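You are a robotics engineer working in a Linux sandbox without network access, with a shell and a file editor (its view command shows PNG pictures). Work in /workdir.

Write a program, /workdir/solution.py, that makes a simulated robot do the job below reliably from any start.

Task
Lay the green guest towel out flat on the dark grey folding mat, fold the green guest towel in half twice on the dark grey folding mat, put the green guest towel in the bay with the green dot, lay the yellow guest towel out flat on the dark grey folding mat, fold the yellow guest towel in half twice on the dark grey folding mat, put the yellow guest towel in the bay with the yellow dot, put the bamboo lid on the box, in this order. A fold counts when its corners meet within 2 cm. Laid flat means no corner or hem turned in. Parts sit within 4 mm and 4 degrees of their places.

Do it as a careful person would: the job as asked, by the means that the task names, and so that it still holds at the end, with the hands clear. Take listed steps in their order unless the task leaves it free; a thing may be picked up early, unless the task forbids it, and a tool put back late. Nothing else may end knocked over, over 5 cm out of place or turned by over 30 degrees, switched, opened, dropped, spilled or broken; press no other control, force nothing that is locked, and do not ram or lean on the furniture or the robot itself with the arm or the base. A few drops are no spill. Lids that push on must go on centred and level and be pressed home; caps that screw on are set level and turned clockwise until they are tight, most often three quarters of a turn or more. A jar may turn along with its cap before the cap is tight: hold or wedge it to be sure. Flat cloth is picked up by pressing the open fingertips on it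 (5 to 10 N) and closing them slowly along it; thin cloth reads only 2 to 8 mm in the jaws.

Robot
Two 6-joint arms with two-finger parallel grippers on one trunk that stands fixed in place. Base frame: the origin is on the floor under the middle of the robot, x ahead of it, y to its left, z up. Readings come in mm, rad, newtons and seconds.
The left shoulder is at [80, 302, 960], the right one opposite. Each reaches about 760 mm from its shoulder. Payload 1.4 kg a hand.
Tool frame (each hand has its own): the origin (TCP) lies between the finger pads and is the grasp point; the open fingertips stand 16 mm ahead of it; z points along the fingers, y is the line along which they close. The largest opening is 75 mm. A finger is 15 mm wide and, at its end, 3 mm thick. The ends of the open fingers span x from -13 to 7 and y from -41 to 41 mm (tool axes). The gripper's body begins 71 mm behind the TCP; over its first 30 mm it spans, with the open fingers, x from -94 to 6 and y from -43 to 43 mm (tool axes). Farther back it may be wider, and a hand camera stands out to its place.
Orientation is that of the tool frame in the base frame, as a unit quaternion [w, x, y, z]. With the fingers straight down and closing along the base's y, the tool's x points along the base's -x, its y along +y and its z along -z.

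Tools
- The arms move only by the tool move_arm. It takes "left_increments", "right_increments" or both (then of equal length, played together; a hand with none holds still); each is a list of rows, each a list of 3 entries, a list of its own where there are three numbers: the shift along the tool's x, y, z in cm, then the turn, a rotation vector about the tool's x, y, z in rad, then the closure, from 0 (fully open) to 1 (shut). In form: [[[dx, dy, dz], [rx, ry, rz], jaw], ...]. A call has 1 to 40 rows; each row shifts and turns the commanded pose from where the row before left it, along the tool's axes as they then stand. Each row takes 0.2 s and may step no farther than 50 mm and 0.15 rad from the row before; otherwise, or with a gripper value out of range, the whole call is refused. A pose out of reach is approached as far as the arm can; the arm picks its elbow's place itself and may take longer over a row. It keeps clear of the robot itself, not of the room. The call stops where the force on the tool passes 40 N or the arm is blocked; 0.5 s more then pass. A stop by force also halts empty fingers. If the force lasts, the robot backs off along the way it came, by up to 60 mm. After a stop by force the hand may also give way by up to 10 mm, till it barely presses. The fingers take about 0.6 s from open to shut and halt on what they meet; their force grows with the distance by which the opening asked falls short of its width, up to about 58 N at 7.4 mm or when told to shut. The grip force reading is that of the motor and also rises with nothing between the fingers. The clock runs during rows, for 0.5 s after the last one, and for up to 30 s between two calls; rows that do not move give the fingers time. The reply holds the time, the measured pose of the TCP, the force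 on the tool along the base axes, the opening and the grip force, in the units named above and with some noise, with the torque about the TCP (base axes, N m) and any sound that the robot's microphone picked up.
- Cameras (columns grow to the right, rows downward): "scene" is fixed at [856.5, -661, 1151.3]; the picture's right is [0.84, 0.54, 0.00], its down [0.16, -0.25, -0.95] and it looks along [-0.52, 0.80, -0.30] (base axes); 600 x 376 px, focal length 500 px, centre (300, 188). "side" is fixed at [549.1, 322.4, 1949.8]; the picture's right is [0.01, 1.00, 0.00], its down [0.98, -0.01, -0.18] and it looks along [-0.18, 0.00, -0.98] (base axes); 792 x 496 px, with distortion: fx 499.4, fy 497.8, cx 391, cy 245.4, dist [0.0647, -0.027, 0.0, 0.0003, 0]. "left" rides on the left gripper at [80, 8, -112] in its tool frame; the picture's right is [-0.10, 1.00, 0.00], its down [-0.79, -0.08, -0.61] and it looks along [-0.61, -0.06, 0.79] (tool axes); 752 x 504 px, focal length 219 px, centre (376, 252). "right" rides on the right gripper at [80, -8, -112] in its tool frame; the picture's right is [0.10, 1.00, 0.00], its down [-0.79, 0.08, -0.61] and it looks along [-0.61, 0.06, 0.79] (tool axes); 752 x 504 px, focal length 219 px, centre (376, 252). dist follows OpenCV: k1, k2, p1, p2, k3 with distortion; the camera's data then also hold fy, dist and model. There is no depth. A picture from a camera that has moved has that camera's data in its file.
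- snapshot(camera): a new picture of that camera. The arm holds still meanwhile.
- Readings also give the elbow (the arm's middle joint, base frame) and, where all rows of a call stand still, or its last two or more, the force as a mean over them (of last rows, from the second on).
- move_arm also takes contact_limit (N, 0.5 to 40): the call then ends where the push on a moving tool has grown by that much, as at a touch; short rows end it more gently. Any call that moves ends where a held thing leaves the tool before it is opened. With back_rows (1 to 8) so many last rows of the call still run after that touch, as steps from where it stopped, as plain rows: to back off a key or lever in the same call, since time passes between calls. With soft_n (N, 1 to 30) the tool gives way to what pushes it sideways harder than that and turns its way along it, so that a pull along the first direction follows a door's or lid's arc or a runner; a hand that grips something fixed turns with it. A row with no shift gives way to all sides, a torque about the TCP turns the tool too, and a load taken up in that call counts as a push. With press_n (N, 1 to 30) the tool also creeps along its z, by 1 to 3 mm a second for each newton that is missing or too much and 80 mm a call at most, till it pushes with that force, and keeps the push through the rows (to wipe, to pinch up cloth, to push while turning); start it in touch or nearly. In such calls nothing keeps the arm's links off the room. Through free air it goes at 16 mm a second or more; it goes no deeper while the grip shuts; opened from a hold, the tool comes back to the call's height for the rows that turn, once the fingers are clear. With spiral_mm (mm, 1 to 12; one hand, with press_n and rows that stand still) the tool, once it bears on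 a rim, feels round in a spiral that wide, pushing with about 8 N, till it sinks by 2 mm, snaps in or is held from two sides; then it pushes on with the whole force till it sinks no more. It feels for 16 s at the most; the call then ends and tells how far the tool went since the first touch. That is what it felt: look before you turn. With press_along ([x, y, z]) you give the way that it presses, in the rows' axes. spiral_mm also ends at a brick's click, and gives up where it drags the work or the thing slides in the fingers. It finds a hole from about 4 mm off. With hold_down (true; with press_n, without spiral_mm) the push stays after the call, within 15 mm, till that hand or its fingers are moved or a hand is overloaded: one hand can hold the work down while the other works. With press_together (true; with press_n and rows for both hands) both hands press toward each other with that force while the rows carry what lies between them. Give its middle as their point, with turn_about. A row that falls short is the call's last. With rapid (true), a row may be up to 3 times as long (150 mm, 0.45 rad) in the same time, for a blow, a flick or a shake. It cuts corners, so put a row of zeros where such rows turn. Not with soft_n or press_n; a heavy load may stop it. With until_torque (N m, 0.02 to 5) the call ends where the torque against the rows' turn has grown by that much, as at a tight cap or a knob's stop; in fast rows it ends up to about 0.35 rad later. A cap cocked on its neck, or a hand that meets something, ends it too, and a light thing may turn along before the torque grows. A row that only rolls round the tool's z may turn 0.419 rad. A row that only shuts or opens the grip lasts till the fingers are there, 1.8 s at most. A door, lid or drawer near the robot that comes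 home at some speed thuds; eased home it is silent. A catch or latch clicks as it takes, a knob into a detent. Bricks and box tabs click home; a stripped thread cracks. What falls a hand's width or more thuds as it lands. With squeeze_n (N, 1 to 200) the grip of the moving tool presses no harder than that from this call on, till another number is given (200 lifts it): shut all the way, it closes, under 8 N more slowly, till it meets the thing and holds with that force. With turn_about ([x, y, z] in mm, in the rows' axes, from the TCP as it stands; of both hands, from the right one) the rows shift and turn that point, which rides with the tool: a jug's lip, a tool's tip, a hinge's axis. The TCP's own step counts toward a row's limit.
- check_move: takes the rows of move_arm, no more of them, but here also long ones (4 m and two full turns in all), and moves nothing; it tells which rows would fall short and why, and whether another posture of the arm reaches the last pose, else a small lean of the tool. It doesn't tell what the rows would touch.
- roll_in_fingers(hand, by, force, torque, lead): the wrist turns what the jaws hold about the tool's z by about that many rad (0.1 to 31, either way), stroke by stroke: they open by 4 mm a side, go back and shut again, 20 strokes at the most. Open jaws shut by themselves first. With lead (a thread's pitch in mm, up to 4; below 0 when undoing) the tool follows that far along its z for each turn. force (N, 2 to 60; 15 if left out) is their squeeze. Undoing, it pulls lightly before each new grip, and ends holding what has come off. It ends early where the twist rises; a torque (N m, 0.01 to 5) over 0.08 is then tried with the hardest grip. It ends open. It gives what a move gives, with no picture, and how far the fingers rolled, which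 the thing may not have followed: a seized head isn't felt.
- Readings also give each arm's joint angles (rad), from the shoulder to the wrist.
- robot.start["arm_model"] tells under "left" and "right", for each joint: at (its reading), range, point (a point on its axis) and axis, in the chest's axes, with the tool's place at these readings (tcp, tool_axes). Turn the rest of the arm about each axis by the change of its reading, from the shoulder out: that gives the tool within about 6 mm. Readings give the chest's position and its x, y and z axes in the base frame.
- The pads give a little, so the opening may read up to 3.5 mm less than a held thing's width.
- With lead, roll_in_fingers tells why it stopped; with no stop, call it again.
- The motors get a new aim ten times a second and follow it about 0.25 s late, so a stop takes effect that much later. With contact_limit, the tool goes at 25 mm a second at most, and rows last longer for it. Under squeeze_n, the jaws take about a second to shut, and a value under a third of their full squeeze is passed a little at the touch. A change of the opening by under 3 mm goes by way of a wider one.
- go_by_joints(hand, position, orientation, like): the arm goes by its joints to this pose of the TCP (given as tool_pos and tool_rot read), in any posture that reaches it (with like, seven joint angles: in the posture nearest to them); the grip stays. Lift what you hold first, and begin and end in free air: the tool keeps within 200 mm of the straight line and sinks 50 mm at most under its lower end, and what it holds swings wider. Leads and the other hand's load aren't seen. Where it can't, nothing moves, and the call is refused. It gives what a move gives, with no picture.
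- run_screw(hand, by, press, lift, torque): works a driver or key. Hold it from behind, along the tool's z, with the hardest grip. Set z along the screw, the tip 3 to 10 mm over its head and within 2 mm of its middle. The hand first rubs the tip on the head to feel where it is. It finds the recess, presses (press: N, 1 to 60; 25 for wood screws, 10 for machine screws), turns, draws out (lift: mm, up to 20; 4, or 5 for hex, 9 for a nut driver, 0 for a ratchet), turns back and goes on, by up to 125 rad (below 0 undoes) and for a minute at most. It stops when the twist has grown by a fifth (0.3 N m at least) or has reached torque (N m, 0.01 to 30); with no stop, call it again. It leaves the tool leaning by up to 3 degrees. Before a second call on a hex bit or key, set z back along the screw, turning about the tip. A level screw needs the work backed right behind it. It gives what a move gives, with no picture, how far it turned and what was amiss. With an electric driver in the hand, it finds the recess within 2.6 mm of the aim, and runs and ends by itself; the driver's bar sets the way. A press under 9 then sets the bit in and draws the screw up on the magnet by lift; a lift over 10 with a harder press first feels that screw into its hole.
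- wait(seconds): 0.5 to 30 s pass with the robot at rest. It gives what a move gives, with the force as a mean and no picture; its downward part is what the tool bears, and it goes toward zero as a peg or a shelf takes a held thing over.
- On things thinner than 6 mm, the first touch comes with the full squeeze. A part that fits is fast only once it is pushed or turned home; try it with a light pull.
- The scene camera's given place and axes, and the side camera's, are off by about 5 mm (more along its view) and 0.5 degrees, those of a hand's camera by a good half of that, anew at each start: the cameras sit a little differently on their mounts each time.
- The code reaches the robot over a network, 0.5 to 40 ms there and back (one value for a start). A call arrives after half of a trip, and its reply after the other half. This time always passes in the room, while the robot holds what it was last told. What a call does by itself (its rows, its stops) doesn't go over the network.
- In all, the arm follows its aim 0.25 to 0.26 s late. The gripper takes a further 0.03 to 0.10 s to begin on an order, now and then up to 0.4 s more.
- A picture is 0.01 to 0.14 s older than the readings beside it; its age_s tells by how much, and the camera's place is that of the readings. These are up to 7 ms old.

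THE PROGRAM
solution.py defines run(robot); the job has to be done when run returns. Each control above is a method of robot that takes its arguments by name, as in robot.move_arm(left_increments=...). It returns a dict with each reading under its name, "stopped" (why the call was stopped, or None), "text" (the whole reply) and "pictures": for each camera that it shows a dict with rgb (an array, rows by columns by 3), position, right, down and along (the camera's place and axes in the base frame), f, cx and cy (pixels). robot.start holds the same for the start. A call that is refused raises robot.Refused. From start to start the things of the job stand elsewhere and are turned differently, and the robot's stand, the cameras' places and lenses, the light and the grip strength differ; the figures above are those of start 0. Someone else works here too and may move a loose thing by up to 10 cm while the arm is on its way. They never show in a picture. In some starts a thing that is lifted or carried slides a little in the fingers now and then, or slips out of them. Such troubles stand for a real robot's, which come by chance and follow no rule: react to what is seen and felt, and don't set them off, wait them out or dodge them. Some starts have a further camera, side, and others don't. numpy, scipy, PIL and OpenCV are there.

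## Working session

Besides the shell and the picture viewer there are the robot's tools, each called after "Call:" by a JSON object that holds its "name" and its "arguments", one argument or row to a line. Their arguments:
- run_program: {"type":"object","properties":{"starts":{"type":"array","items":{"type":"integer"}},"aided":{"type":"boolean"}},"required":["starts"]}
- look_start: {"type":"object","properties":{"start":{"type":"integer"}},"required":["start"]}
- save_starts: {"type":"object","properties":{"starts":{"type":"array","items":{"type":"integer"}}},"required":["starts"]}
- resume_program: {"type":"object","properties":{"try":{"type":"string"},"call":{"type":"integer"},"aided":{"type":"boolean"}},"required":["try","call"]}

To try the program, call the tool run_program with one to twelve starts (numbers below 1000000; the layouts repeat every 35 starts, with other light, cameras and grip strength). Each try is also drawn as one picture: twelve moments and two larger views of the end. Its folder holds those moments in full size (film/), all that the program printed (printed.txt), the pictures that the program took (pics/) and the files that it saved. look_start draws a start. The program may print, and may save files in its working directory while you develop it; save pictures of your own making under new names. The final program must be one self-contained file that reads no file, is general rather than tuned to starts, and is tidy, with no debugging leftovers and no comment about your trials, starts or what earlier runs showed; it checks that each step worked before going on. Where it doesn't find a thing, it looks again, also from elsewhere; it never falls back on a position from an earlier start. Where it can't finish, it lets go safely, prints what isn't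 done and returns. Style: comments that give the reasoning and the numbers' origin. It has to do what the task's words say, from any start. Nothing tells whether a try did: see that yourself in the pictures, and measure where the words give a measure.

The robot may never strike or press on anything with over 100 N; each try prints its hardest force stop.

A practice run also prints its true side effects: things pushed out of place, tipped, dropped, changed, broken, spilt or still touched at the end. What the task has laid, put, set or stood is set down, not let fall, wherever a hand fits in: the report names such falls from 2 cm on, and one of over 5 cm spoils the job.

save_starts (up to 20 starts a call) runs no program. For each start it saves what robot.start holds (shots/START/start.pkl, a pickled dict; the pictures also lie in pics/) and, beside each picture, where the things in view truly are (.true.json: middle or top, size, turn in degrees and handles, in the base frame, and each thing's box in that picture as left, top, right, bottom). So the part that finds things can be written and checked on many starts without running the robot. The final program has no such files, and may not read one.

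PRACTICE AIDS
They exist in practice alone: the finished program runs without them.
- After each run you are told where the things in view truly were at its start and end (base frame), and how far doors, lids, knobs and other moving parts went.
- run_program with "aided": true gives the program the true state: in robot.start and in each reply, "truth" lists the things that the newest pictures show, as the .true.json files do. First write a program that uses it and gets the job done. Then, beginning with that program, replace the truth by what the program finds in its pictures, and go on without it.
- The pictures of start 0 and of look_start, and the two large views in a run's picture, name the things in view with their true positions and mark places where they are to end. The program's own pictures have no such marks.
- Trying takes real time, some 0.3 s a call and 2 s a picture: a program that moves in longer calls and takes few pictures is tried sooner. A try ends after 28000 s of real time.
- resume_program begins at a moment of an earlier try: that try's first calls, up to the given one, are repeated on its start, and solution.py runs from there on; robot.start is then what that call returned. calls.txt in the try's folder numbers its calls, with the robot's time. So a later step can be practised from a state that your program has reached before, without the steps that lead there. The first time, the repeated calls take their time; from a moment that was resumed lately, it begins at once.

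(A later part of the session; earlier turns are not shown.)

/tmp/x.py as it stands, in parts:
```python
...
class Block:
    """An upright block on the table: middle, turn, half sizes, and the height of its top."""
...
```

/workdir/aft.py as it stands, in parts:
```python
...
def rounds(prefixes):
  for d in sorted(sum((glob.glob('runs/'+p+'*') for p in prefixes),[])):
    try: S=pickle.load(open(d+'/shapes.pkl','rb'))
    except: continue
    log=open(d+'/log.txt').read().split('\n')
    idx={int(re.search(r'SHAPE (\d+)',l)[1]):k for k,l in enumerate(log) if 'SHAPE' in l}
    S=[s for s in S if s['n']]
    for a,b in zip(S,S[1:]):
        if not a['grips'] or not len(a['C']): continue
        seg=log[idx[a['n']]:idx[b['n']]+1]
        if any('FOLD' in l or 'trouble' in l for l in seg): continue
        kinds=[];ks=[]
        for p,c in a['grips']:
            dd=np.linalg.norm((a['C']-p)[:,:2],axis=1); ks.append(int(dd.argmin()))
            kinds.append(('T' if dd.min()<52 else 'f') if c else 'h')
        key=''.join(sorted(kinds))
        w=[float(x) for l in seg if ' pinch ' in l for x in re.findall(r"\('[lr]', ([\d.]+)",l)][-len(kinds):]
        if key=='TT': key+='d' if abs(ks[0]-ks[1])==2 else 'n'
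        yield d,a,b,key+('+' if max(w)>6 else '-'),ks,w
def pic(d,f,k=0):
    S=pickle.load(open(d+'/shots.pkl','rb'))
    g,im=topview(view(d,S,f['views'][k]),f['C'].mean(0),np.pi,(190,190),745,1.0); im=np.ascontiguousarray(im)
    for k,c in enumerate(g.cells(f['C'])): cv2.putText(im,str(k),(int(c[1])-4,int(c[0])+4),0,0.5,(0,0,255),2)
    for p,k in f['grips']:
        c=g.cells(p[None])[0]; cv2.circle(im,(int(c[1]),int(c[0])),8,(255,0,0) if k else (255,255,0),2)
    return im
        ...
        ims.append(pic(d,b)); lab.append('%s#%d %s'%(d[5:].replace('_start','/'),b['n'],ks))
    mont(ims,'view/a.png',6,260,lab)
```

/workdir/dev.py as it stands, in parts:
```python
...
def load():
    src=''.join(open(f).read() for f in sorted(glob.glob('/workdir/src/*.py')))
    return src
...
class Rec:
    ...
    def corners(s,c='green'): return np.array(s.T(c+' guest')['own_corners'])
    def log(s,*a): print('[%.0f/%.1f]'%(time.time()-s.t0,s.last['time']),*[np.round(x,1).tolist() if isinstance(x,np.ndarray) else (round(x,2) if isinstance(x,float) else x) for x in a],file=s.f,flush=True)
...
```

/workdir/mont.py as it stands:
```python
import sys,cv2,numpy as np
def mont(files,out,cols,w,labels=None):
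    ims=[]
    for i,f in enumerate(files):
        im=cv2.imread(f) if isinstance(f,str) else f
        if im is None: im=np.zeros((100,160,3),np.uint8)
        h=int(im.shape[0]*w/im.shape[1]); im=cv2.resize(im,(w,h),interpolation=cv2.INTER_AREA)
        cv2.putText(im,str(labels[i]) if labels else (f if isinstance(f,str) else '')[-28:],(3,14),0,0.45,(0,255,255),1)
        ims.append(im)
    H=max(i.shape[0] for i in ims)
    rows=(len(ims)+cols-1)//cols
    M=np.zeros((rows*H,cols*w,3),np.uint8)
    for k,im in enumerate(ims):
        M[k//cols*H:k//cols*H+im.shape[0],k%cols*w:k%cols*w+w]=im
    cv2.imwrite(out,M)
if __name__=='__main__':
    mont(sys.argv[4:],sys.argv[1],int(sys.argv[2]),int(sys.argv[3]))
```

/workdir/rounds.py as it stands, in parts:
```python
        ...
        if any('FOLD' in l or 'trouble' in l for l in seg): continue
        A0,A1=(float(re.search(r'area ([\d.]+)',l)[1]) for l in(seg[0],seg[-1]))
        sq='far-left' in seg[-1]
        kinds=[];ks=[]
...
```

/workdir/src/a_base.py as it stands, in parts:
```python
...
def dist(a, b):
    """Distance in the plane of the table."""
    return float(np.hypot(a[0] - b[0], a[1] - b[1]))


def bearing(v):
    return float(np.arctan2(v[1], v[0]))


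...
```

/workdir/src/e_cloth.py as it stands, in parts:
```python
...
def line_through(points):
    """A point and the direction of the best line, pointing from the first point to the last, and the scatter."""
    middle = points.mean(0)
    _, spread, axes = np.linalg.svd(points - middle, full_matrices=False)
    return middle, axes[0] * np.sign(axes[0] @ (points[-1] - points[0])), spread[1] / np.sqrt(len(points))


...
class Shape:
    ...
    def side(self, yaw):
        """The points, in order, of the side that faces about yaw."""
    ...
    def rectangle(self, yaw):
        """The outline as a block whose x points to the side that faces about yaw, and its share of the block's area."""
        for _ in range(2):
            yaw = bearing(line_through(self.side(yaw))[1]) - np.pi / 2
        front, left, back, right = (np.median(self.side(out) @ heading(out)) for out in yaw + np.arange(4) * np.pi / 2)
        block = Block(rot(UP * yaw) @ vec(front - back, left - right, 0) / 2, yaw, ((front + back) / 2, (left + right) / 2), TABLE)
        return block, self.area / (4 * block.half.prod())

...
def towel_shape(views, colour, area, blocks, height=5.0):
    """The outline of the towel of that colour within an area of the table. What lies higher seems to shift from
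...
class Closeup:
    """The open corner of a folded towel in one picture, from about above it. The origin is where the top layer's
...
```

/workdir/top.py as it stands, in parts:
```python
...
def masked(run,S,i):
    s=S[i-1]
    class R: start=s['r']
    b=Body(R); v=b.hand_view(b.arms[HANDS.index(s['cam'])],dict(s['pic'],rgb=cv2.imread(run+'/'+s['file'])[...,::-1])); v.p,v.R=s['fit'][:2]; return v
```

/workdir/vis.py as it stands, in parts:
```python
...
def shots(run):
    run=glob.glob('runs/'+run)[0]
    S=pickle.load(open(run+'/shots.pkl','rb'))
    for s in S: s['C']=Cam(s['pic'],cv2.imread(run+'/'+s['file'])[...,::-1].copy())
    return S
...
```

```bash
cd /workdir && cat > sa.py <<'E'
"""strip analysis: cache per strip the truth, the close-up readings and the outline"""
from dev import *
from top import masked
import cu
out=[]
for run in sorted(sum((glob.glob('runs/'+p+'*') for p in sys.argv[1:]),[])) if (sys:=__import__('sys')) else []:
    if not os.path.exists(run+'/closeups.pkl'): continue
    S=pickle.load(open(run+'/shots.pkl','rb')); F=pickle.load(open(run+'/folds.pkl','rb')); U=pickle.load(open(run+'/closeups.pkl','rb')); st=pickle.load(open(run+'/states.pkl','rb'))
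    for f in F:
        if f['k']!=1: continue
        us=[u for u in U if 0<u['call']-f['call']<12 and u['drop']==LAYER]
        if not us: continue
        d=st[max(k for k in st if k<=f['call'])]; mat=Block(*d['mat'])
        views=[masked(run,S,i) for i in f['views']]
        sh=towel_shape(views,f['colour'],Block(mat.p,mat.yaw,mat.half+(110,90),TABLE),[Block(*d['box']),Block(*d['lid'])])
        strip,_=sh.rectangle(f['block'][1]); crease=line_through(sh.side(strip.yaw+np.pi))
        for u in us:
            v=masked(run,S,u['view']); C=u['C']; C=C[np.argsort([dist(c,u['corner']) for c in C])[:2]]; C=C[np.argsort(C[:,2])]
            ax=np.array([u['N'],u['E']]); c=Closeup(v,u['colour'],u['corner'],u['N'],u['E'],False)
            try: P=c.corners(LAYER)
            except Trouble: continue
            nrm=np.cross(crease[1],UP); nrm*=np.sign(nrm@u['N'])
            end=sh.side(bearing(u['E'])); end=end[np.argsort(end@u['N'])]
            cr=sh.side(strip.yaw+np.pi); cr=cr[np.argsort(cr@u['E'])]
            out.append(dict(run=run,call=f['call'],left=u['E'][1]>0,true=(C-u['corner'])@ax.T,seen=(P-u['corner'])@ax.T,line=(u['corner']-crease[0])@nrm,local=np.median((u['corner']-cr[-15:])@u['N']),z=C[:,2]-740))
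pickle.dump(out,open('sa.pkl','wb'))
E
python sa.py 062 && python - <<'E'
import pickle,numpy as np
O=pickle.load(open('/workdir/sa.pkl','rb'))
for o in O:
    t=o['true']; s=o['seen']
    print(o['run'][14:],o['call'],'L' if o['left'] else 'R','d(top-low) n,e',np.round(t[1]-t[0]).astype(int),'top err',np.round(s[0]-t[1]).astype(int),'tips-top',np.round(s[1:-1]-s[0]).astype(int).tolist(),'edge %.0f'%(s[-1]-s[0])[1],'toplen %.0f %.0f'%(o['line']+s[0][0],o['local']+s[0][0]),'z',o['z'].astype(int))
for k in('line','local'):
    X=np.array([[o[k]+o['seen'][0][0],1] for o in O]); Y=np.array([(o['true'][1]-o['true'][0])[0] for o in O]); b=np.linalg.lstsq(X,Y,rcond=None)[0]; print(k,b,(Y-X@b).std(),Y.std())
E
```

```text
71 100 L d(top-low) n,e [1 0] top err [1 0] tips-top [[-1, -1], [-1, -1]] edge 1 toplen 122 122 z [ 7 12]
71 100 R d(top-low) n,e [7 0] top err [ 0 -1] tips-top [[-1, -1], [-2, 0]] edge 0 toplen 116 120 z [ 3 10]
71 236 L d(top-low) n,e [-9 -4] top err [ 0 -2] tips-top [[10, 6], [10, 6]] edge 6 toplen 115 117 z [ 3 10]
71 236 R d(top-low) n,e [-7  1] top err [-2  0] tips-top [[10, -3], [10, -4]] edge 1 toplen 114 116 z [ 9 12]
71 338 L d(top-low) n,e [-15   4] top err [ 2 -1] tips-top [[14, -4], [14, -4], [-3, 1]] edge 1 toplen 111 113 z [3 8]
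71 462 L d(top-low) n,e [-19  11] top err [ 0 -3] tips-top [[19, -8], [20, -9], [-2, 2]] edge 1 toplen 109 110 z [ 4 11]
71 702 L d(top-low) n,e [-9  8] top err [2 0] tips-top [[8, -7], [8, -7], [-4, 1]] edge 1 toplen 117 118 z [3 9]
71 702 R d(top-low) n,e [ 5 -9] top err [ 0 -2] tips-top [[-4, 10], [-5, 10]] edge 10 toplen 126 124 z [ 5 10]
72 101 L d(top-low) n,e [7 2] top err [ 2 -1] tips-top [[-2, 0], [-3, 1]] edge 1 toplen 123 123 z [ 6 12]
72 101 R d(top-low) n,e [16  0] top err [ 0 -2] tips-top [[-1, 0], [-1, 0]] edge 1 toplen 122 121 z [ 6 10]
72 240 L d(top-low) n,e [-7  6] top err [1 0] tips-top [[6, -4], [7, -6], [-3, 2]] edge 1 toplen 116 115 z [3 8]
72 240 R d(top-low) n,e [ 4 -3] top err [-2 -2] tips-top [[-2, 4], [-3, 5]] edge 4 toplen 124 124 z [ 9 15]
72 639 L d(top-low) n,e [-4  4] top err [1 0] tips-top [[4, -3], [5, -5]] edge 1 toplen 125 123 z [ 4 15]
72 639 R d(top-low) n,e [ 6 -5] top err [1 0] tips-top [[0, -1], [1, -2]] edge 4 toplen 120 118 z [4 5]
72 740 L d(top-low) n,e [2 5] top err [ 0 -1] tips-top [[-1, 0], [-1, 0]] edge 1 toplen 116 117 z [ 3 11]
72 740 R d(top-low) n,e [ 9 -4] top err [ 2 -2] tips-top [[-1, 0], [-1, 0], [-12, 6]] edge 6 toplen 121 122 z [3 7]
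75 161 L d(top-low) n,e [3 0] top err [1 0] tips-top [[0, 0], [0, 0]] edge 2 toplen 120 119 z [3 8]
75 161 R d(top-low) n,e [ 6 -2] top err [1 0] tips-top [[-1, 0], [-1, -1]] edge 1 toplen 123 121 z [3 7]
75 301 L d(top-low) n,e [-8 10] top err [ 0 -1] tips-top [[8, -9], [9, -10], [-2, 1]] edge 1 toplen 120 121 z [3 9]
75 472 L d(top-low) n,e [-12   3] top err [ 0 -1] tips-top [[13, -1], [12, -1]] edge 1 toplen 112 115 z [ 4 15]
77 177 L d(top-low) n,e [-12  10] top err [ 2 -2] tips-top [[10, -8], [10, -8], [-3, 3]] edge 2 toplen 119 119 z [4 9]
77 478 L d(top-low) n,e [ 4 -2] top err [-1  3] tips-top [[0, -2]] edge 1 toplen 121 118 z [10 20]
77 478 R d(top-low) n,e [ 7 -1] top err [ 0 -2] tips-top [[-1, 0], [-1, 0]] edge 3 toplen 117 117 z [ 3 12]
77 616 L d(top-low) n,e [-7  7] top err [ 1 -2] tips-top [[2, 1], [-1, 2]] edge 1 toplen 118 118 z [3 5]
77 616 R d(top-low) n,e [ 3 -8] top err [ 1 -2] tips-top [[-3, 8], [-3, 9]] edge 9 toplen 124 125 z [ 3 10]
77 777 L d(top-low) n,e [-1  1] top err [ 2 -1] tips-top [[0, 0], [-1, 0]] edge 1 toplen 122 124 z [4 9]
77 777 R d(top-low) n,e [-11   4] top err [14 -5] tips-top [[-2, 1], [-2, 1]] edge 4 toplen 123 126 z [3 3]
79 108 L d(top-low) n,e [3 0] top err [0 0] tips-top [[-2, 0], [-2, 1]] edge 1 toplen 122 120 z [ 7 14]
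79 108 R d(top-low) n,e [7 0] top err [ 1 -1] tips-top [[-2, 0], [-2, 0]] edge 1 toplen 116 117 z [ 3 14]
79 246 L d(top-low) n,e [-15   0] top err [0 0] tips-top [[15, 1], [14, 1]] edge 1 toplen 111 112 z [4 9]
79 501 L d(top-low) n,e [-4  2] top err [0 0] tips-top [[4, -1], [5, -1]] edge 2 toplen 123 123 z [3 8]
79 501 R d(top-low) n,e [-2 -1] top err [0 0] tips-top [[2, 0], [1, 1]] edge 0 toplen 120 122 z [ 4 12]
79 720 L d(top-low) n,e [-19  11] top err [ 2 -1] tips-top [[19, -11], [19, -11], [-1, 0]] edge 1 toplen 106 110 z [ 7 10]
80 125 L d(top-low) n,e [-2 -1] top err [4 2] tips-top [[-2, -1], [-2, 0]] edge 1 toplen 125 122 z [ 3 16]
80 125 R d(top-low) n,e [ 8 -3] top err [1 1] tips-top [[-1, -2], [-1, -2]] edge 2 toplen 116 116 z [ 3 12]
80 484 L d(top-low) n,e [1 3] top err [ 0 -1] tips-top [[0, 1], [0, 1]] edge 1 toplen 124 127 z [ 3 10]
80 484 R d(top-low) n,e [-7  5] top err [ 9 -6] tips-top [[-1, 0], [-1, 0], [-10, 6]] edge 6 toplen 126 128 z [3 3]
80 721 L d(top-low) n,e [-2  2] top err [-1 -1] tips-top [[2, 0], [3, -1]] edge 1 toplen 114 107 z [ 5 16]
80 721 R d(top-low) n,e [ 7 -4] top err [2 4] tips-top [[-2, -5], [-1, -6]] edge -1 toplen 118 116 z [ 4 13]
81 148 L d(top-low) n,e [0 1] top err [2 0] tips-top [[-1, 0], [-1, 0]] edge 1 toplen 126 124 z [ 5 11]
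81 148 R d(top-low) n,e [11 -3] top err [2 1] tips-top [[-1, -1], [0, -2]] edge 2 toplen 118 120 z [3 5]
81 613 L d(top-low) n,e [-5 26] top err [-1 -1] tips-top [[0, 0], [-2, 1]] edge 2 toplen 110 112 z [ 2 14]
81 613 R d(top-low) n,e [  3 -12] top err [ 0 -1] tips-top [[-1, 12], [-2, 12]] edge 11 toplen 126 126 z [ 3 14]
82 149 L d(top-low) n,e [-11   7] top err [-1 -2] tips-top [[12, -4], [11, -3], [-1, 2]] edge 1 toplen 113 115 z [ 3 14]
82 426 L d(top-low) n,e [-11  11] top err [1 0] tips-top [[10, -11], [10, -12], [-3, 1]] edge 1 toplen 116 119 z [3 6]
82 641 L d(top-low) n,e [-11  -2] top err [ 0 -1] tips-top [[12, 3], [12, 4]] edge 3 toplen 114 115 z [ 3 10]
84 356 L d(top-low) n,e [-2  5] top err [ 1 -2] tips-top [[0, 2], [-1, 3]] edge 2 toplen 120 123 z [3 7]
84 356 R d(top-low) n,e [ 7 -6] top err [-1 -1] tips-top [[-5, 6], [-7, 7]] edge 7 toplen 116 118 z [ 3 12]
84 566 L d(top-low) n,e [-10   8] top err [ 0 -2] tips-top [[12, -6], [11, -6], [-2, 1]] edge 2 toplen 113 116 z [12 15]
84 745 L d(top-low) n,e [-6  6] top err [0 0] tips-top [[7, -6], [8, -8], [-1, 1]] edge 1 toplen 117 119 z [3 8]
85 91 L d(top-low) n,e [1 2] top err [2 0] tips-top [[-1, 0], [-3, 0]] edge 1 toplen 120 111 z [ 6 12]
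85 91 R d(top-low) n,e [12 -2] top err [ 1 -1] tips-top [[-2, 0], [-3, 0]] edge 2 toplen 119 117 z [ 3 11]
85 206 L d(top-low) n,e [-11   2] top err [ 0 -2] tips-top [[11, 0], [11, 0]] edge 2 toplen 113 115 z [3 8]
85 318 L d(top-low) n,e [-11   3] top err [-1 -2] tips-top [[12, -2], [13, -3]] edge 2 toplen 114 116 z [4 9]
85 458 L d(top-low) n,e [-7  7] top err [ 0 -2] tips-top [[7, -5], [8, -7], [-2, 3]] edge 1 toplen 122 122 z [3 8]
85 458 R d(top-low) n,e [ 5 -8] top err [-1 -1] tips-top [[-4, 8], [-4, 8]] edge 8 toplen 118 117 z [ 3 10]
85 600 L d(top-low) n,e [-6  7] top err [1 0] tips-top [[1, 0], [8, -8], [0, 1]] edge 2 toplen 121 123 z [3 6]
85 816 L d(top-low) n,e [-8  2] top err [-1 -1] tips-top [[8, 0], [7, 0]] edge 2 toplen 115 117 z [ 6 14]
85 816 R d(top-low) n,e [4 0] top err [ 0 -2] tips-top [[0, 1], [0, 1]] edge 1 toplen 124 125 z [ 3 13]
86 110 L d(top-low) n,e [ 0 -1] top err [1 0] tips-top [[-1, 2], [-1, 2]] edge 3 toplen 119 119 z [ 8 14]
86 110 R d(top-low) n,e [10  3] top err [ 0 -1] tips-top [[-2, 0], [-2, 0]] edge 0 toplen 122 124 z [ 5 12]
86 384 L d(top-low) n,e [-8  7] top err [-2 -1] tips-top [[11, -5], [10, -5]] edge 1 toplen 113 113 z [13 14]
86 812 L d(top-low) n,e [-7  8] top err [ 1 -1] tips-top [[6, -7], [7, -8], [-3, 1]] edge 2 toplen 117 119 z [3 8]
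90 776 L d(top-low) n,e [-5 10] top err [ 1 -1] tips-top [[-1, 1], [5, -9], [-1, 1]] edge 1 toplen 122 124 z [5 9]
90 776 R d(top-low) n,e [-12   8] top err [15 -9] tips-top [[-1, 0], [-1, 1], [-14, 9]] edge 10 toplen 126 126 z [3 4]
line [   0.83819703 -101.70169087] 7.021301186634692 8.056462097435919
local [  0.60539643 -74.36465868] 7.581556673745854 8.056462097435919
```

```bash
cd /workdir && cat > aft2.py <<'E'
from aft import *
ims=[];lab=[]
for d,a,b,key,ks,w in rounds(['061','062']):
    if key[:3]!='TTn': continue
    l=[l for l in open(d+'/log.txt') if 'SHAPE %d '%b['n'] in l][0]; A=float(re.search(r'area ([\d.]+)',l)[1])
    if 'far-left' in l or A<0.75: continue
    ims.append(pic(d,b)); lab.append('%s#%d %s %.2f %s'%(d[5:].replace('_start','/'),b['n'],ks,A,w))
print(len(ims)); mont(ims[:36],'view/a.png',6,260,lab)
E
python aft2.py
```

```text
40
```

View /workdir/view/a.png

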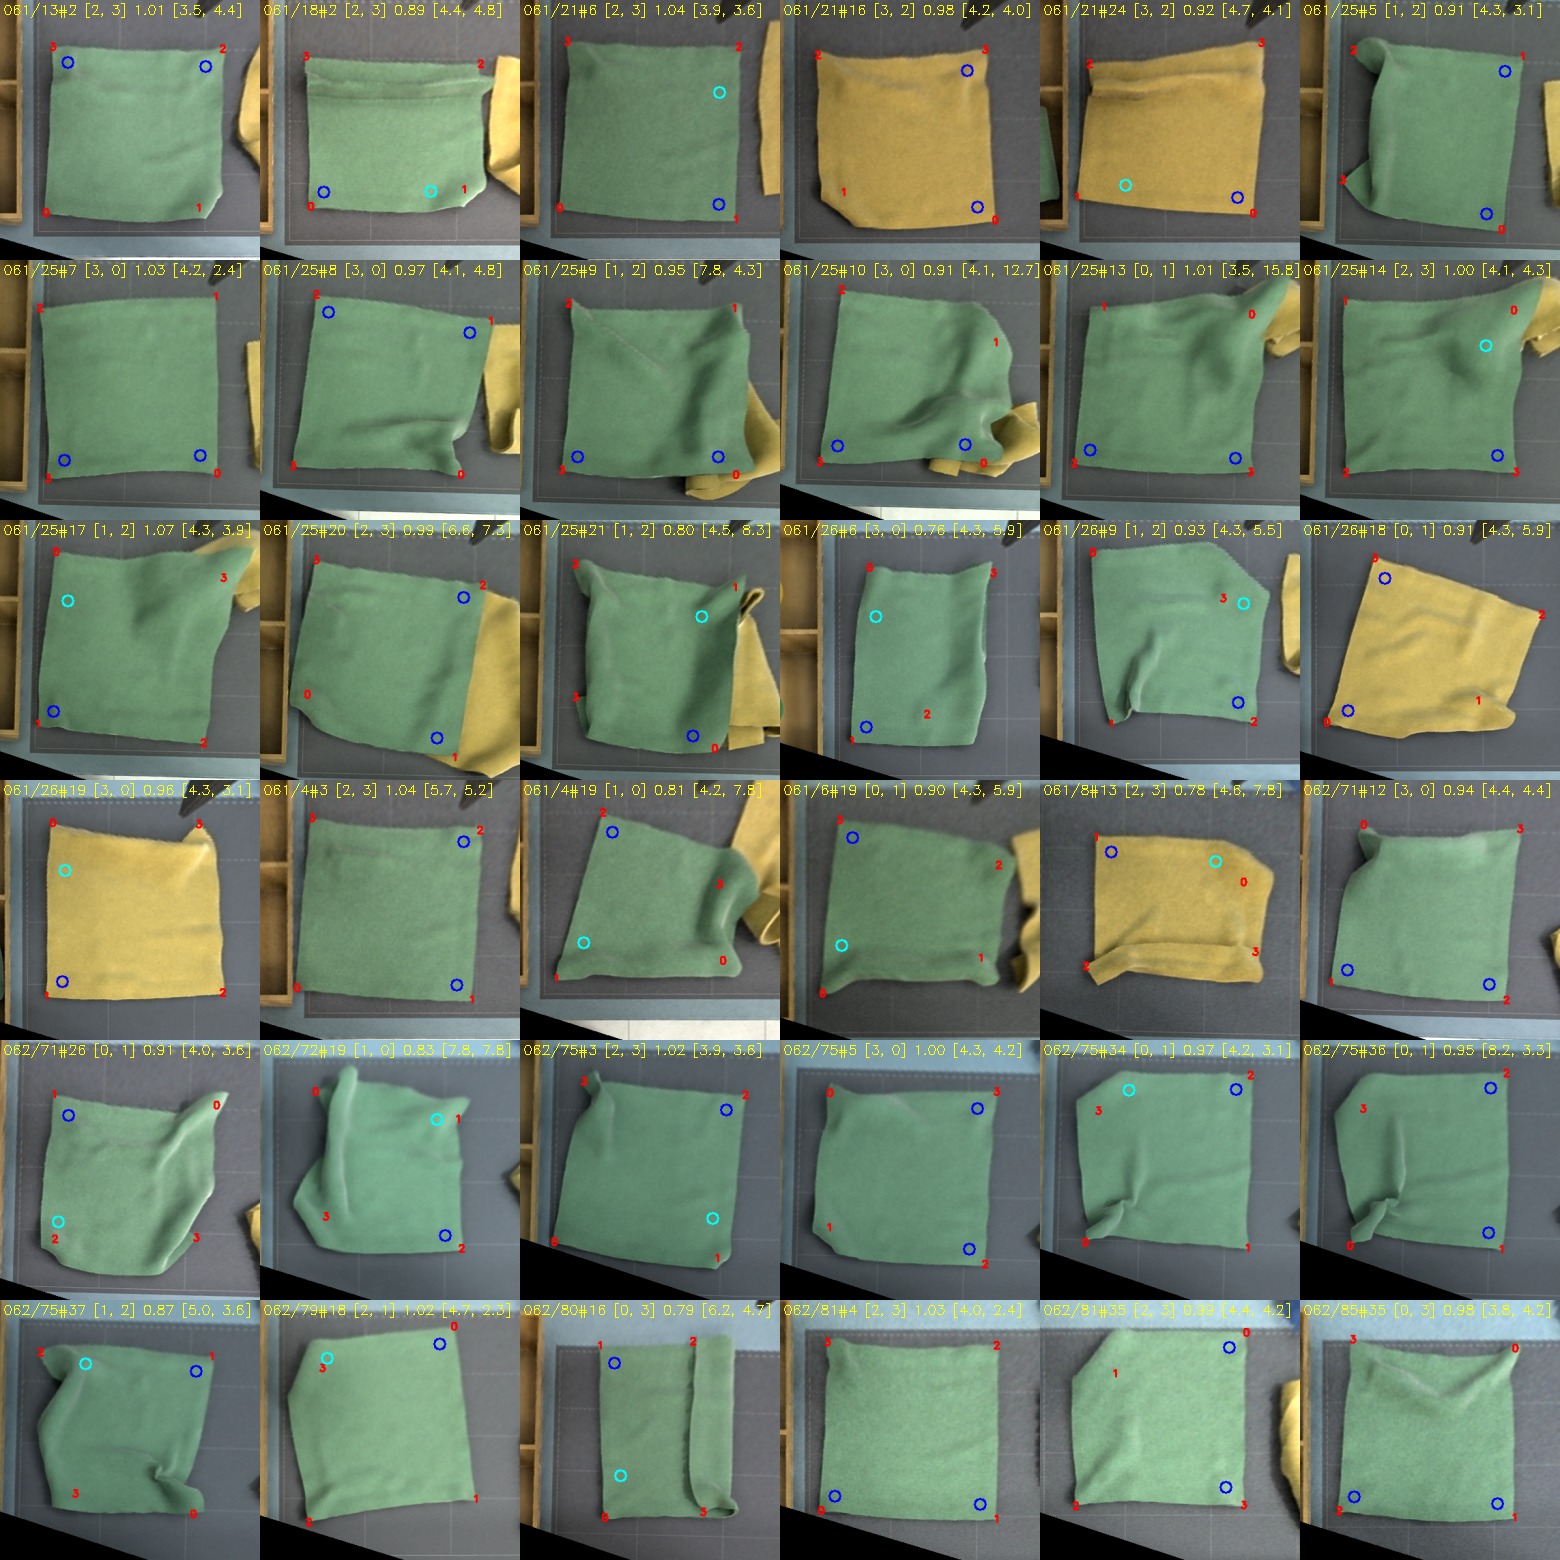

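```bash
cd /workdir && grep -n "not found\|clings" runs/062_*/log.txt runs/061_*/log.txt | cut -c1-120; echo; awk '/SHAPE/{buf=""} {buf=buf"\n"$0} /not found/&&!d{print buf; d=1; n=22; next} d&&n-->0{print}' runs/062_start82/log.txt | cut -c1-230; echo ------; awk '/FOLD1/{buf=""} {buf=buf"\n"$0} /not found/&&!d{print buf; d=1; n=22; next} d&&n-->0{print}' runs/062_start85/log.txt | cut -c1-230; echo -----;  awk '/FOLD1/{buf=""} {buf=buf"\n"$0} /clings/&&!d{print buf; d=1; n=8; next} d&&n-->0{print}' runs/062_start80/log.txt | cut -c1-230
```

```text
runs/062_start80/log.txt:26:[534/195.2]    trouble the towel clings to the right hand
runs/062_start82/log.txt:127:[2688/936.5]    trouble the green towel was not found
runs/062_start82/log.txt:130:[2814/971.8]    trouble the green towel was not found
runs/062_start82/log.txt:133:[2927/1002.8]    trouble the green towel was not found
runs/062_start82/log.txt:136:[3024/1030.2]    trouble the towel clings to the left hand
runs/062_start82/log.txt:138:[3127/1055.4]    trouble the towel clings to the left hand
runs/062_start85/log.txt:154:[2895/1127.6]    trouble the green towel was not found
runs/062_start85/log.txt:168:[3257/1242.7]    trouble the green towel was not found
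runs/061_start10/log.txt:37:[754/252.8]    trouble the towel clings to the right hand
runs/061_start10/log.txt:70:[1377/475.6]    trouble the towel clings to the right hand
runs/061_start17/log.txt:13:[241/83.8]    trouble the towel clings to the right hand
runs/061_start17/log.txt:19:[273/107.5]    trouble the towel clings to the right hand
runs/061_start21/log.txt:25:[513/150.6]    trouble the towel clings to the right hand
runs/061_start21/log.txt:55:[862/270.1]    trouble the towel clings to the right hand
runs/061_start21/log.txt:133:[2080/679.3]    trouble the towel clings to the right hand
runs/061_start21/log.txt:142:[2266/753.3]    trouble the towel clings to the right hand
runs/061_start22/log.txt:64:[1224/404.2]    trouble the green towel was not found
runs/061_start22/log.txt:65:[1239/413.1]    trouble the green towel was not found
runs/061_start22/log.txt:66:[1255/422.1]    trouble the green towel was not found
runs/061_start22/log.txt:67:[1271/431.2]    trouble the green towel was not found
runs/061_start22/log.txt:68:[1289/440.2]    trouble the green towel was not found
runs/061_start22/log.txt:69:[1303/448.7]    trouble the green towel was not found
runs/061_start22/log.txt:70:[1319/457.4]    trouble the green towel was not found
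runs/061_start22/log.txt:71:[1335/466.4]    trouble the green towel was not found
runs/061_start22/log.txt:72:[1353/475.4]    trouble the green towel was not found
runs/061_start22/log.txt:73:[1369/484.7]    trouble the green towel was not found
runs/061_start22/log.txt:74:[1385/493.8]    trouble the green towel was not found
runs/061_start22/log.txt:75:[1399/502.9]    trouble the green towel was not found
runs/061_start22/log.txt:76:[1414/511.9]    trouble the green towel was not found
runs/061_start22/log.txt:77:[1430/520.9]    trouble the green towel was not found
runs/061_start22/log.txt:78:[1445/530.1]    trouble the green towel was not found
runs/061_start22/log.txt:79:[1459/539.1]    trouble the green towel was not found
runs/061_start22/log.txt:80:[1475/547.9]    trouble the green towel was not found
runs/061_start22/log.txt:81:[1489/556.6]    trouble the green towel was not found
runs/061_start22/log.txt:82:[1504/565.2]    trouble the green towel was not found
runs/061_start22/log.txt:83:[1518/573.8]    trouble the green towel was not found
runs/061_start22/log.txt:84:[1532/582.4]    trouble the green towel was not found
runs/061_start22/log.txt:85:[1545/591.2]    trouble the green towel was not found
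runs/061_start22/log.txt:86:[1559/599.7]    trouble the green towel was not found
runs/061_start22/log.txt:87:[1572/608.3]    trouble the green towel was not found
runs/061_start22/log.txt:88:[1587/616.8]    trouble the green towel was not found
runs/061_start22/log.txt:89:[1601/625.4]    trouble the green towel was not found
runs/061_start22/log.txt:90:[1615/634.0]    trouble the green towel was not found
runs/061_start22/log.txt:91:[1629/642.6]    trouble the green towel was not found
runs/061_start22/log.txt:92:[1643/651.4]    trouble the green towel was not found
runs/061_start22/log.txt:93:[1657/660.0]    trouble the green towel was not found
runs/061_start22/log.txt:94:[1672/668.7]    trouble the green towel was not found
runs/061_start22/log.txt:95:[1686/677.4]    trouble the green towel was not found
runs/061_start22/log.txt:96:[1702/686.0]    trouble the green towel was not found
runs/061_start22/log.txt:97:[1720/694.7]    trouble the green towel was not found
runs/061_start22/log.txt:98:[1739/703.9]    trouble the green towel was not found
runs/061_start22/log.txt:99:[1756/712.6]    trouble the green towel was not found
runs/061_start22/log.txt:100:[1773/721.3]    trouble the green towel was not found
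runs/061_start22/log.txt:101:[1791/729.9]    trouble the green towel was not found
runs/061_start22/log.txt:102:[1808/738.6]    trouble the green towel was not found
runs/061_start22/log.txt:103:[1826/747.5]    trouble the green towel was not found
runs/061_start22/log.txt:107:[1856/762.1]    trouble the green towel was not found
runs/061_start22/log.txt:108:[1874/770.9]    trouble the green towel was not found
runs/061_start22/log.txt:109:[1891/779.7]    trouble the green towel was not found
runs/061_start22/log.txt:110:[1911/788.4]    trouble the green towel was not found
runs/061_start22/log.txt:111:[1928/797.3]    trouble the green towel was not found
runs/061_start22/log.txt:112:[1945/806.0]    trouble the green towel was not found
runs/061_start22/log.txt:113:[1961/814.8]    trouble the green towel was not found
runs/061_start22/log.txt:114:[1976/823.5]    trouble the green towel was not found
runs/061_start22/log.txt:115:[1992/832.1]    trouble the green towel was not found
runs/061_start22/log.txt:116:[2007/840.7]    trouble the green towel was not found
runs/061_start22/log.txt:117:[2023/849.4]    trouble the green towel was not found
runs/061_start22/log.txt:118:[2039/858.2]    trouble the green towel was not found
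runs/061_start22/log.txt:119:[2055/866.9]    trouble the green towel was not found
runs/061_start22/log.txt:120:[2070/875.5]    trouble the green towel was not found
runs/061_start22/log.txt:121:[2086/884.2]    trouble the green towel was not found
runs/061_start22/log.txt:122:[2101/892.9]    trouble the green towel was not found
runs/061_start22/log.txt:123:[2116/901.6]    trouble the green towel was not found
runs/061_start22/log.txt:124:[2132/910.8]    trouble the green towel was not found
runs/061_start22/log.txt:125:[2146/919.5]    trouble the green towel was not found
runs/061_start22/log.txt:126:[2162/928.1]    trouble the green towel was not found
runs/061_start22/log.txt:127:[2178/937.0]    trouble the green towel was not found
runs/061_start22/log.txt:128:[2194/945.7]    trouble the green towel was not found
runs/061_start22/log.txt:129:[2208/954.4]    trouble the green towel was not found
runs/061_start22/log.txt:130:[2223/963.2]    trouble the green towel was not found
runs/061_start22/log.txt:131:[2236/972.0]    trouble the green towel was not found
runs/061_start22/log.txt:132:[2250/980.9]    trouble the green towel was not found
runs/061_start22/log.txt:133:[2265/990.0]    trouble the green towel was not found
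runs/061_start22/log.txt:134:[2280/999.0]    trouble the green towel was not found
runs/061_start22/log.txt:135:[2295/1007.9]    trouble the green towel was not found
runs/061_start22/log.txt:136:[2310/1016.9]    trouble the green towel was not found
runs/061_start22/log.txt:137:[2325/1025.8]    trouble the green towel was not found
runs/061_start22/log.txt:138:[2342/1034.6]    trouble the green towel was not found
runs/061_start22/log.txt:139:[2356/1043.6]    trouble the green towel was not found
runs/061_start22/log.txt:140:[2371/1052.4]    trouble the green towel was not found
runs/061_start22/log.txt:141:[2386/1061.3]    trouble the green towel was not found
runs/061_start22/log.txt:142:[2401/1070.2]    trouble the green towel was not found
runs/061_start26/log.txt:56:[933/335.1]    trouble the towel clings to the right hand
runs/061_start4/log.txt:40:[733/254.9]    trouble the towel clings to the right hand
runs/061_start4/log.txt:42:[784/283.0]    trouble the towel clings to the right hand
runs/061_start4/log.txt:101:[2128/718.5]    trouble the towel clings to the right hand
runs/061_start6/log.txt:96:[2012/676.8]    trouble the towel clings to the right hand
runs/061_start8/log.txt:93:[1759/545.9]    trouble the towel clings to the right hand


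[2541/899.0] SHAPE 30 #666 green area 0.54 whole open 0.52 top 765 at [-56, -62]
[2541/899.0]    choice 0.0 c2:29 h1:37
[2590/913.8]    pinch  ('l', 7.3, 53.5) ('r', 7.3, 12.2)
[2620/920.4]    taut 147.84 170.68 -1.0
[2688/936.5]    trouble the green towel was not found
[2698/939.7] TAKE OUT
[2750/954.2]    pinch 24.0 ('l', 4.5, 19.9)
[2814/971.8]    trouble the green towel was not found
[2823/974.7] TAKE OUT
[2860/985.1]    pinch 24.0 ('l', 4.2, 58.5)
[2927/1002.8]    trouble the green towel was not found
[2935/1005.8] TAKE OUT
[2970/1015.6]    pinch 24.0 ('l', 3.4, 37.2)
[3024/1030.2]    trouble the towel clings to the left hand
[3087/1044.0] #771 L 23 [428, 153, 978] F [0.7, -5.6, 0.6] w 75.0 0.0 R 23 [398, -70, 954] F [0.5, 8.1, -0.4] w 4.5 59.0 stopped in row 23 (right hand): the force on the tool passed its limit at 42 N (the readings are from after t
[3127/1055.4]    trouble the towel clings to the left hand
[3180/1068.1] #792 L 23 [418, 136, 988] F [3.3, -4.8, -1.1] w 75.0 0.0 R 23 [387, -48, 962] F [0.9, 6.7, 0.1] w 4.5 59.0 stopped in row 20 (left hand): the force on the tool passed its limit at 44 N (the readings are from after th
[3208/1077.1] SHAPE 31 #800 green area 0.34 whole open 0.3 top 794 at [-21, -98]
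[3208/1077.1]    choice 0.0 c0:28
[3231/1087.9]    pinch 24.0 ('l', 2.8, 58.8)
[3266/1099.4] SHAPE 32 #817 green area 0.68 whole open 0.64 top 761 at [2, 21]
[3266/1099.4]    choice 0.0 c2:32 h3:45
[3315/1120.7]    pinch  ('l', 4.2, 59.3) ('r', 6.7, 50.0)
[3342/1127.5]    taut 107.92 143.98 -1.0
[3371/1134.6] time up
------

[2798/1094.6] FOLD1 #838 green size [129.9, 256.5] filled 1.01 area 0.541 yaw -2
[2819/1106.7]    pinch 56.0 ('r', 7.2, 32.4)
[2830/1110.5]    top      tip [37, -29, 73] lean 0.55 e [76, 76, -18, -19] n [38, 32, 13, 23] z [6, 13, 92, 85] seen-true [1.0, 5.0] seen-end [30.0, 50.0]
[2849/1115.5]    end right way 1 flap 33.96 moved 212.12 z 27.48
[2895/1127.6]    trouble the green towel was not found
[2904/1131.0] TAKE OUT
[2936/1142.8]    pinch 24.0 ('l', 0.0, 44.4)
[2964/1153.3]    pinch 31.0 ('l', 0.0, 42.9)
[2988/1162.8]    pinch 38.0 ('l', 0.0, 44.5)
[3014/1173.4]    pinch 45.0 ('l', 0.0, 43.0)
[3036/1183.1]    pinch 55.0 ('l', 0.0, 44.2)
[3036/1183.1]    trouble the towel is not in the fingers
[3054/1188.1] SHAPE 38 #930 green area 0.21 whole open 0.13 top 1038 at [0, -216]
[3054/1188.1]    choice 0.0 c3:53
[3089/1198.5]    pinch 24.0 ('r', 3.8, 57.7)
[3124/1210.7] SHAPE 39 #947 green area 0.19 whole open 0.12 top 1035 at [-64, -193]
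[3124/1210.7]    choice 0.0 c0:22
[3168/1221.6]    pinch  ('r', 13.0, 58.2)
[3257/1242.7]    trouble the green towel was not found
[3264/1245.4] TAKE OUT
[3298/1257.8]    pinch 24.0 ('l', 0.0, 44.4)
[3302/1259.0]    pinch 31.0 ('l', 31.0, 0.1)
[3302/1259.0] time up
-----

[426/150.3] FOLD1 #125 green size [129.2, 257.5] filled 1.0 area 0.531 yaw -1
[434/155.5] CHECK strip #128 seen 4 only 4 true 2 tol 15 out 12
[441/160.8] CHECK strip #131 seen 6 only 6 true 9 tol 15 out 12
[478/179.0]    pinch 56.0 ('r', 7.1, 52.8)
[495/182.9]    top      tip [41, -32, 71] lean 0.53 e [80, 78, -1, -22] n [36, 34, 14, 12] z [3, 16, 112, 86] seen-true [1.0, 5.0] seen-end [34.0, 46.0]
[507/185.7]    end right way 1 flap 32.78 moved 213.72 z 29.65
[534/195.2]    trouble the towel clings to the right hand
[595/212.2] #161 L 23 [397, 188, 917] F [0.9, -0.3, 0.3] w 0.0 32.4 R 23 [398, -209, 929] F [2.8, -1.2, -0.5] w 75.0 0.1 stopped in row 22 (left hand): the held thing left the tool; the commanded pose is now the measured one
[612/217.6] SHAPE 6 #168 green area 0.13 whole open 0.14 top 1037 at [-19, -160]
[612/217.6]    choice 0.0 c2:11
[666/230.7]    pinch 24.0 ('r', 6.8, 24.6)
[706/242.6] SHAPE 7 #183 green area 0.39 whole open 0.38 top 798 at [-63, -52]
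[706/242.6]    choice 0.0 c3:27 h1:20
[706/242.6]    choice 0.0 c3:27 c0:84
[722/251.6] #191 L 8 [326, 42, 756] F [0.2, -1.1, 0.0] w 34.4 0.0 R 8 [379, -86, 765] F [0.4, 0.1, 0.9] w 25.7 0.3 stopped in row 3 (left hand): the force on the tool passed its limit at 40 N (the readings are from after the stop)
```

```bash
cd /workdir && grep -n -A45 "TAKE OUT" runs/062_start81/log.txt | grep -v "choice\|taut" | cut -c1-250 | head -90
```

```text
48:[684/290.9] TAKE OUT
49-[709/299.4] #248 L 8 [288, 230, 778] F [-0.5, 0.4, 12.0] w 3.8 0.1 stopped in row 5 (left hand): the held thing left the tool; the commanded pose is now the measured one
50-[713/300.6]    closing a move ended early: stopped in row 5 (left hand): the held thing left the tool; the commanded pose is now the measured one
51-[722/303.3]    pinch 24.0 ('l', 0.0, 43.9)
52-[787/317.0]    pinch 31.0 ('l', 7.4, 29.1)
53-[832/329.8] SHAPE 8 #267 green area 0.33 whole open 0.32 top 782 at [-52, 46]
55-[861/340.7]    pinch 24.0 ('l', 3.6, 57.3)
56-[899/352.1] SHAPE 9 #283 green area 0.39 whole open 0.38 top 780 at [-13, 17]
58-[967/369.0]    pinch  ('l', 7.6, 41.0) ('r', 4.4, 56.8)
60-[1036/386.2] #299 L 2 [318, -13, 782] F [0.1, 0.3, 0.7] w 45.2 0.1 R 2 [302, -134, 771] F [-0.2, 0.2, 0.1] w 44.8 0.0 left hand out of reach, approached as far as the arm can: row 1 (row 1: the arm can't take that pose from this posture; short by 
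61-[1039/387.2]    trouble a move ended early: out of reach
62-[1063/396.7] SHAPE 10 #306 green area 0.41 whole open 0.39 top 783 at [-49, -2]
64-[1080/405.7] #314 L 5 [318, -41, 776] F [0.4, -0.3, 0.8] w 55.0 0.1 R 5 [292, -146, 764] F [-4.6, -1.3, 9.6] w 54.8 0.0 stopped in row 5 (right hand): the force on the tool passed its limit at 43 N (the readings are from after the stop); the comma
65-[1082/406.6]    touch a move ended early: stopped in row 5 (right hand): the force on the tool passed its limit at 43 N (the readings are from after the stop); the commanded pose is now the measured one
66-[1086/407.8] #316 L 3 [322, -46, 777] F [-0.8, -0.2, -0.2] w 55.0 0.4 R 3 [292, -145, 764] F [-1.1, -0.2, 1.8] w 54.8 0.0 stopped in row 3 (right hand): the force on the tool passed its limit at 47 N (the readings are from after the stop); the com
67-[1089/408.7]    pinch  ('l', 55.0, 0.1) ('r', 54.8, 0.0)
68-[1089/408.7]    trouble a move ended early: stopped in row 3 (right hand): the force on the tool passed its limit at 47 N (the readings are from after the stop); the commanded pose is now the measured one
69-[1102/414.5] SHAPE 11 #323 green area 0.41 whole open 0.39 top 786 at [-42, -14]
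71-[1124/424.4]    pinch 24.0 ('r', 4.0, 38.2)
72-[1164/436.4] SHAPE 12 #339 green area 0.41 whole open 0.38 top 784 at [0, -17]
74-[1187/447.3]    pinch 24.0 ('r', 3.2, 56.7)
75-[1219/459.7] SHAPE 13 #355 green area 0.33 whole open 0.32 top 785 at [14, -15]
77-[1248/469.2] #365 L 8 [436, -107, 786] F [0.7, -0.4, 1.0] w 26.2 1.1 R 8 [304, -160, 762] F [-3.8, 1.6, 6.0] w 33.6 0.0 stopped in row 3 (right hand): the force on the tool passed its limit at 40 N (the readings are from after the stop); the comma
78-[1255/470.6]    closing a move ended early: stopped in row 3 (right hand): the force on the tool passed its limit at 40 N (the readings are from after the stop); the commanded pose is now the measured one
79-[1269/473.3]    pinch  ('l', 10.4, 53.5) ('r', 3.2, 57.5)
81-[1360/493.2] SHAPE 14 #381 green area 0.33 whole open 0.29 top 806 at [49, 66]
83-[1413/511.3]    pinch  ('l', 14.4, 57.6) ('r', 4.4, 37.4)
85-[1469/524.2] #398 L 2 [320, -15, 787] F [-0.4, 0.4, 1.6] w 44.4 0.1 R 2 [308, -130, 764] F [-0.2, 0.2, 1.0] w 44.2 0.0 left hand out of reach, approached as far as the arm can: row 1 (row 1: the arm can't take that pose from this posture; short by
86-[1472/525.1]    trouble a move ended early: out of reach
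87-[1490/532.6] SHAPE 15 #409 green area 0.30 PART open 0.28 top 794 at [-90, 72]
89-[1518/544.2]    pinch 24.0 ('l', 2.8, 56.7)
90-[1552/556.5] SHAPE 16 #426 green area 0.55 whole open 0.53 top 775 at [-29, -1]
92-[1588/574.0]    pinch  ('l', 3.6, 53.7) ('r', 3.8, 56.9)
--
134:[2174/847.4] TAKE OUT
135-[2214/857.8]    pinch 24.0 ('l', 2.8, 56.7)
136-[2252/870.4] SHAPE 28 #693 green area 0.43 whole open 0.42 top 789 at [-39, 17]
138-[2269/880.8]    pinch 24.0 ('r', 0.0, 44.1)
139-[2283/888.9]    pinch 31.0 ('r', 0.0, 43.6)
140-[2314/901.2]    pinch 38.0 ('r', 7.4, 13.8)
141-[2327/904.8] #717 R 36 [456, -36, 1005] F [0.4, 0.1, 0.3] w 0.0 33.3 stopped in row 15 (right hand): the held thing left the tool; the commanded pose is now the measured one
142-[2328/905.7]    trouble a move ended early: stopped in row 15 (right hand): the held thing left the tool; the commanded pose is now the measured one
143-[2335/910.5] SHAPE 29 #724 green area 0.44 whole open 0.44 top 785 at [18, 10]
145-[2357/921.5] #733 L 8 [307, -3, 770] F [1.5, 0.6, 0.4] w 15.4 0.1 R 8 [403, -76, 771] F [1.5, 0.2, 1.6] w 15.6 2.5 stopped in row 4 (left hand): the force on the tool passed its limit at 40 N (the readings are from after the stop); the commanded 
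146-[2362/922.8]    closing a move ended early: stopped in row 4 (left hand): the force on the tool passed its limit at 40 N (the readings are from after the stop); the commanded pose is now the measured one
147-[2374/925.6]    pinch  ('l', 4.0, 57.3) ('r', 7.6, 51.8)
149-[2446/944.7] SHAPE 30 #749 green area 0.38 whole open 0.36 top 792 at [-81, -73]
151-[2468/956.1]    pinch 24.0 ('r', 2.8, 56.9)
152-[2510/968.4] SHAPE 31 #766 green area 0.38 whole open 0.37 top 779 at [-34, -4]
154-[2546/982.1]    pinch 24.0 ('r', 3.6, 8.3)
155-[2550/983.5] #775 R 34 [391, -64, 825] F [-1.5, -1.6, 0.2] w 0.0 43.7 stopped in row 5 (right hand): the held thing left the tool; the commanded pose is now the measured one
156-[2552/984.5]    trouble a move ended early: stopped in row 5 (right hand): the held thing left the tool; the commanded pose is now the measured one
157-[2558/989.4] SHAPE 32 #782 green area 0.38 whole open 0.37 top 784 at [-33, -9]
159-[2583/1001.7]    pinch 24.0 ('r', 3.8, 36.5)
160-[2621/1015.2] SHAPE 33 #799 green area 0.55 whole open 0.53 top 762 at [-1, 12]
162-[2652/1027.5]    pinch  ('l', 6.0, 39.1) ('r', 4.8, 40.6)
164-[2709/1044.2] SHAPE 34 #820 green area 0.68 whole open 0.64 top 773 at [-16, 22]
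166-[2763/1066.6]    pinch  ('l', 4.4, 54.1) ('r', 4.2, 49.8)
168-[2825/1083.4] SHAPE 35 #842 green area 0.99 whole open 0.93 top 758 at [6, -8]
170-[2829/1083.4]    refused 24.31
171-[2832/1083.4]    refused 47.16
172-[2881/1103.1]    pinch  ('l', 4.6, 44.5) ('r', 5.6, 36.0)
174-[2928/1119.4] SHAPE 36 #871 green area 0.47 whole open 0.93 top 763 at [-49, 43]
176-[2976/1137.6]    pinch  ('l', 8.6, 16.5) ('r', 4.0, 57.3)
178-[3034/1155.2] SHAPE 37 #892 green area 0.55 whole open 0.5 top 776 at [39, 25]
```

```bash
cd /workdir && cat > pix.py <<'E'
"""pix.py RUNDIR t0 t1 [cols]: raw pictures between two sim times"""
import sys,pickle,glob
from mont import mont
f=[];l=[]
for spec in sys.argv[2:]:
    r,a,b=spec.split(':'); d=glob.glob('runs/'+r)[0]
    for s in pickle.load(open(d+'/shots.pkl','rb')):
        if float(a)<=s['r']['time']<=float(b): f.append(d+'/'+s['file']); l.append('%s %s t%.0f #%d'%(r,s['cam'],s['r']['time'],s['call']))
c=int(sys.argv[1]); mont(f,'view/a.png',c,1500//c,l)
E
python pix.py 4 062_start85:1110:1128 062_start82:920:937 062_start80:185:196
```

```text
(no output)
```

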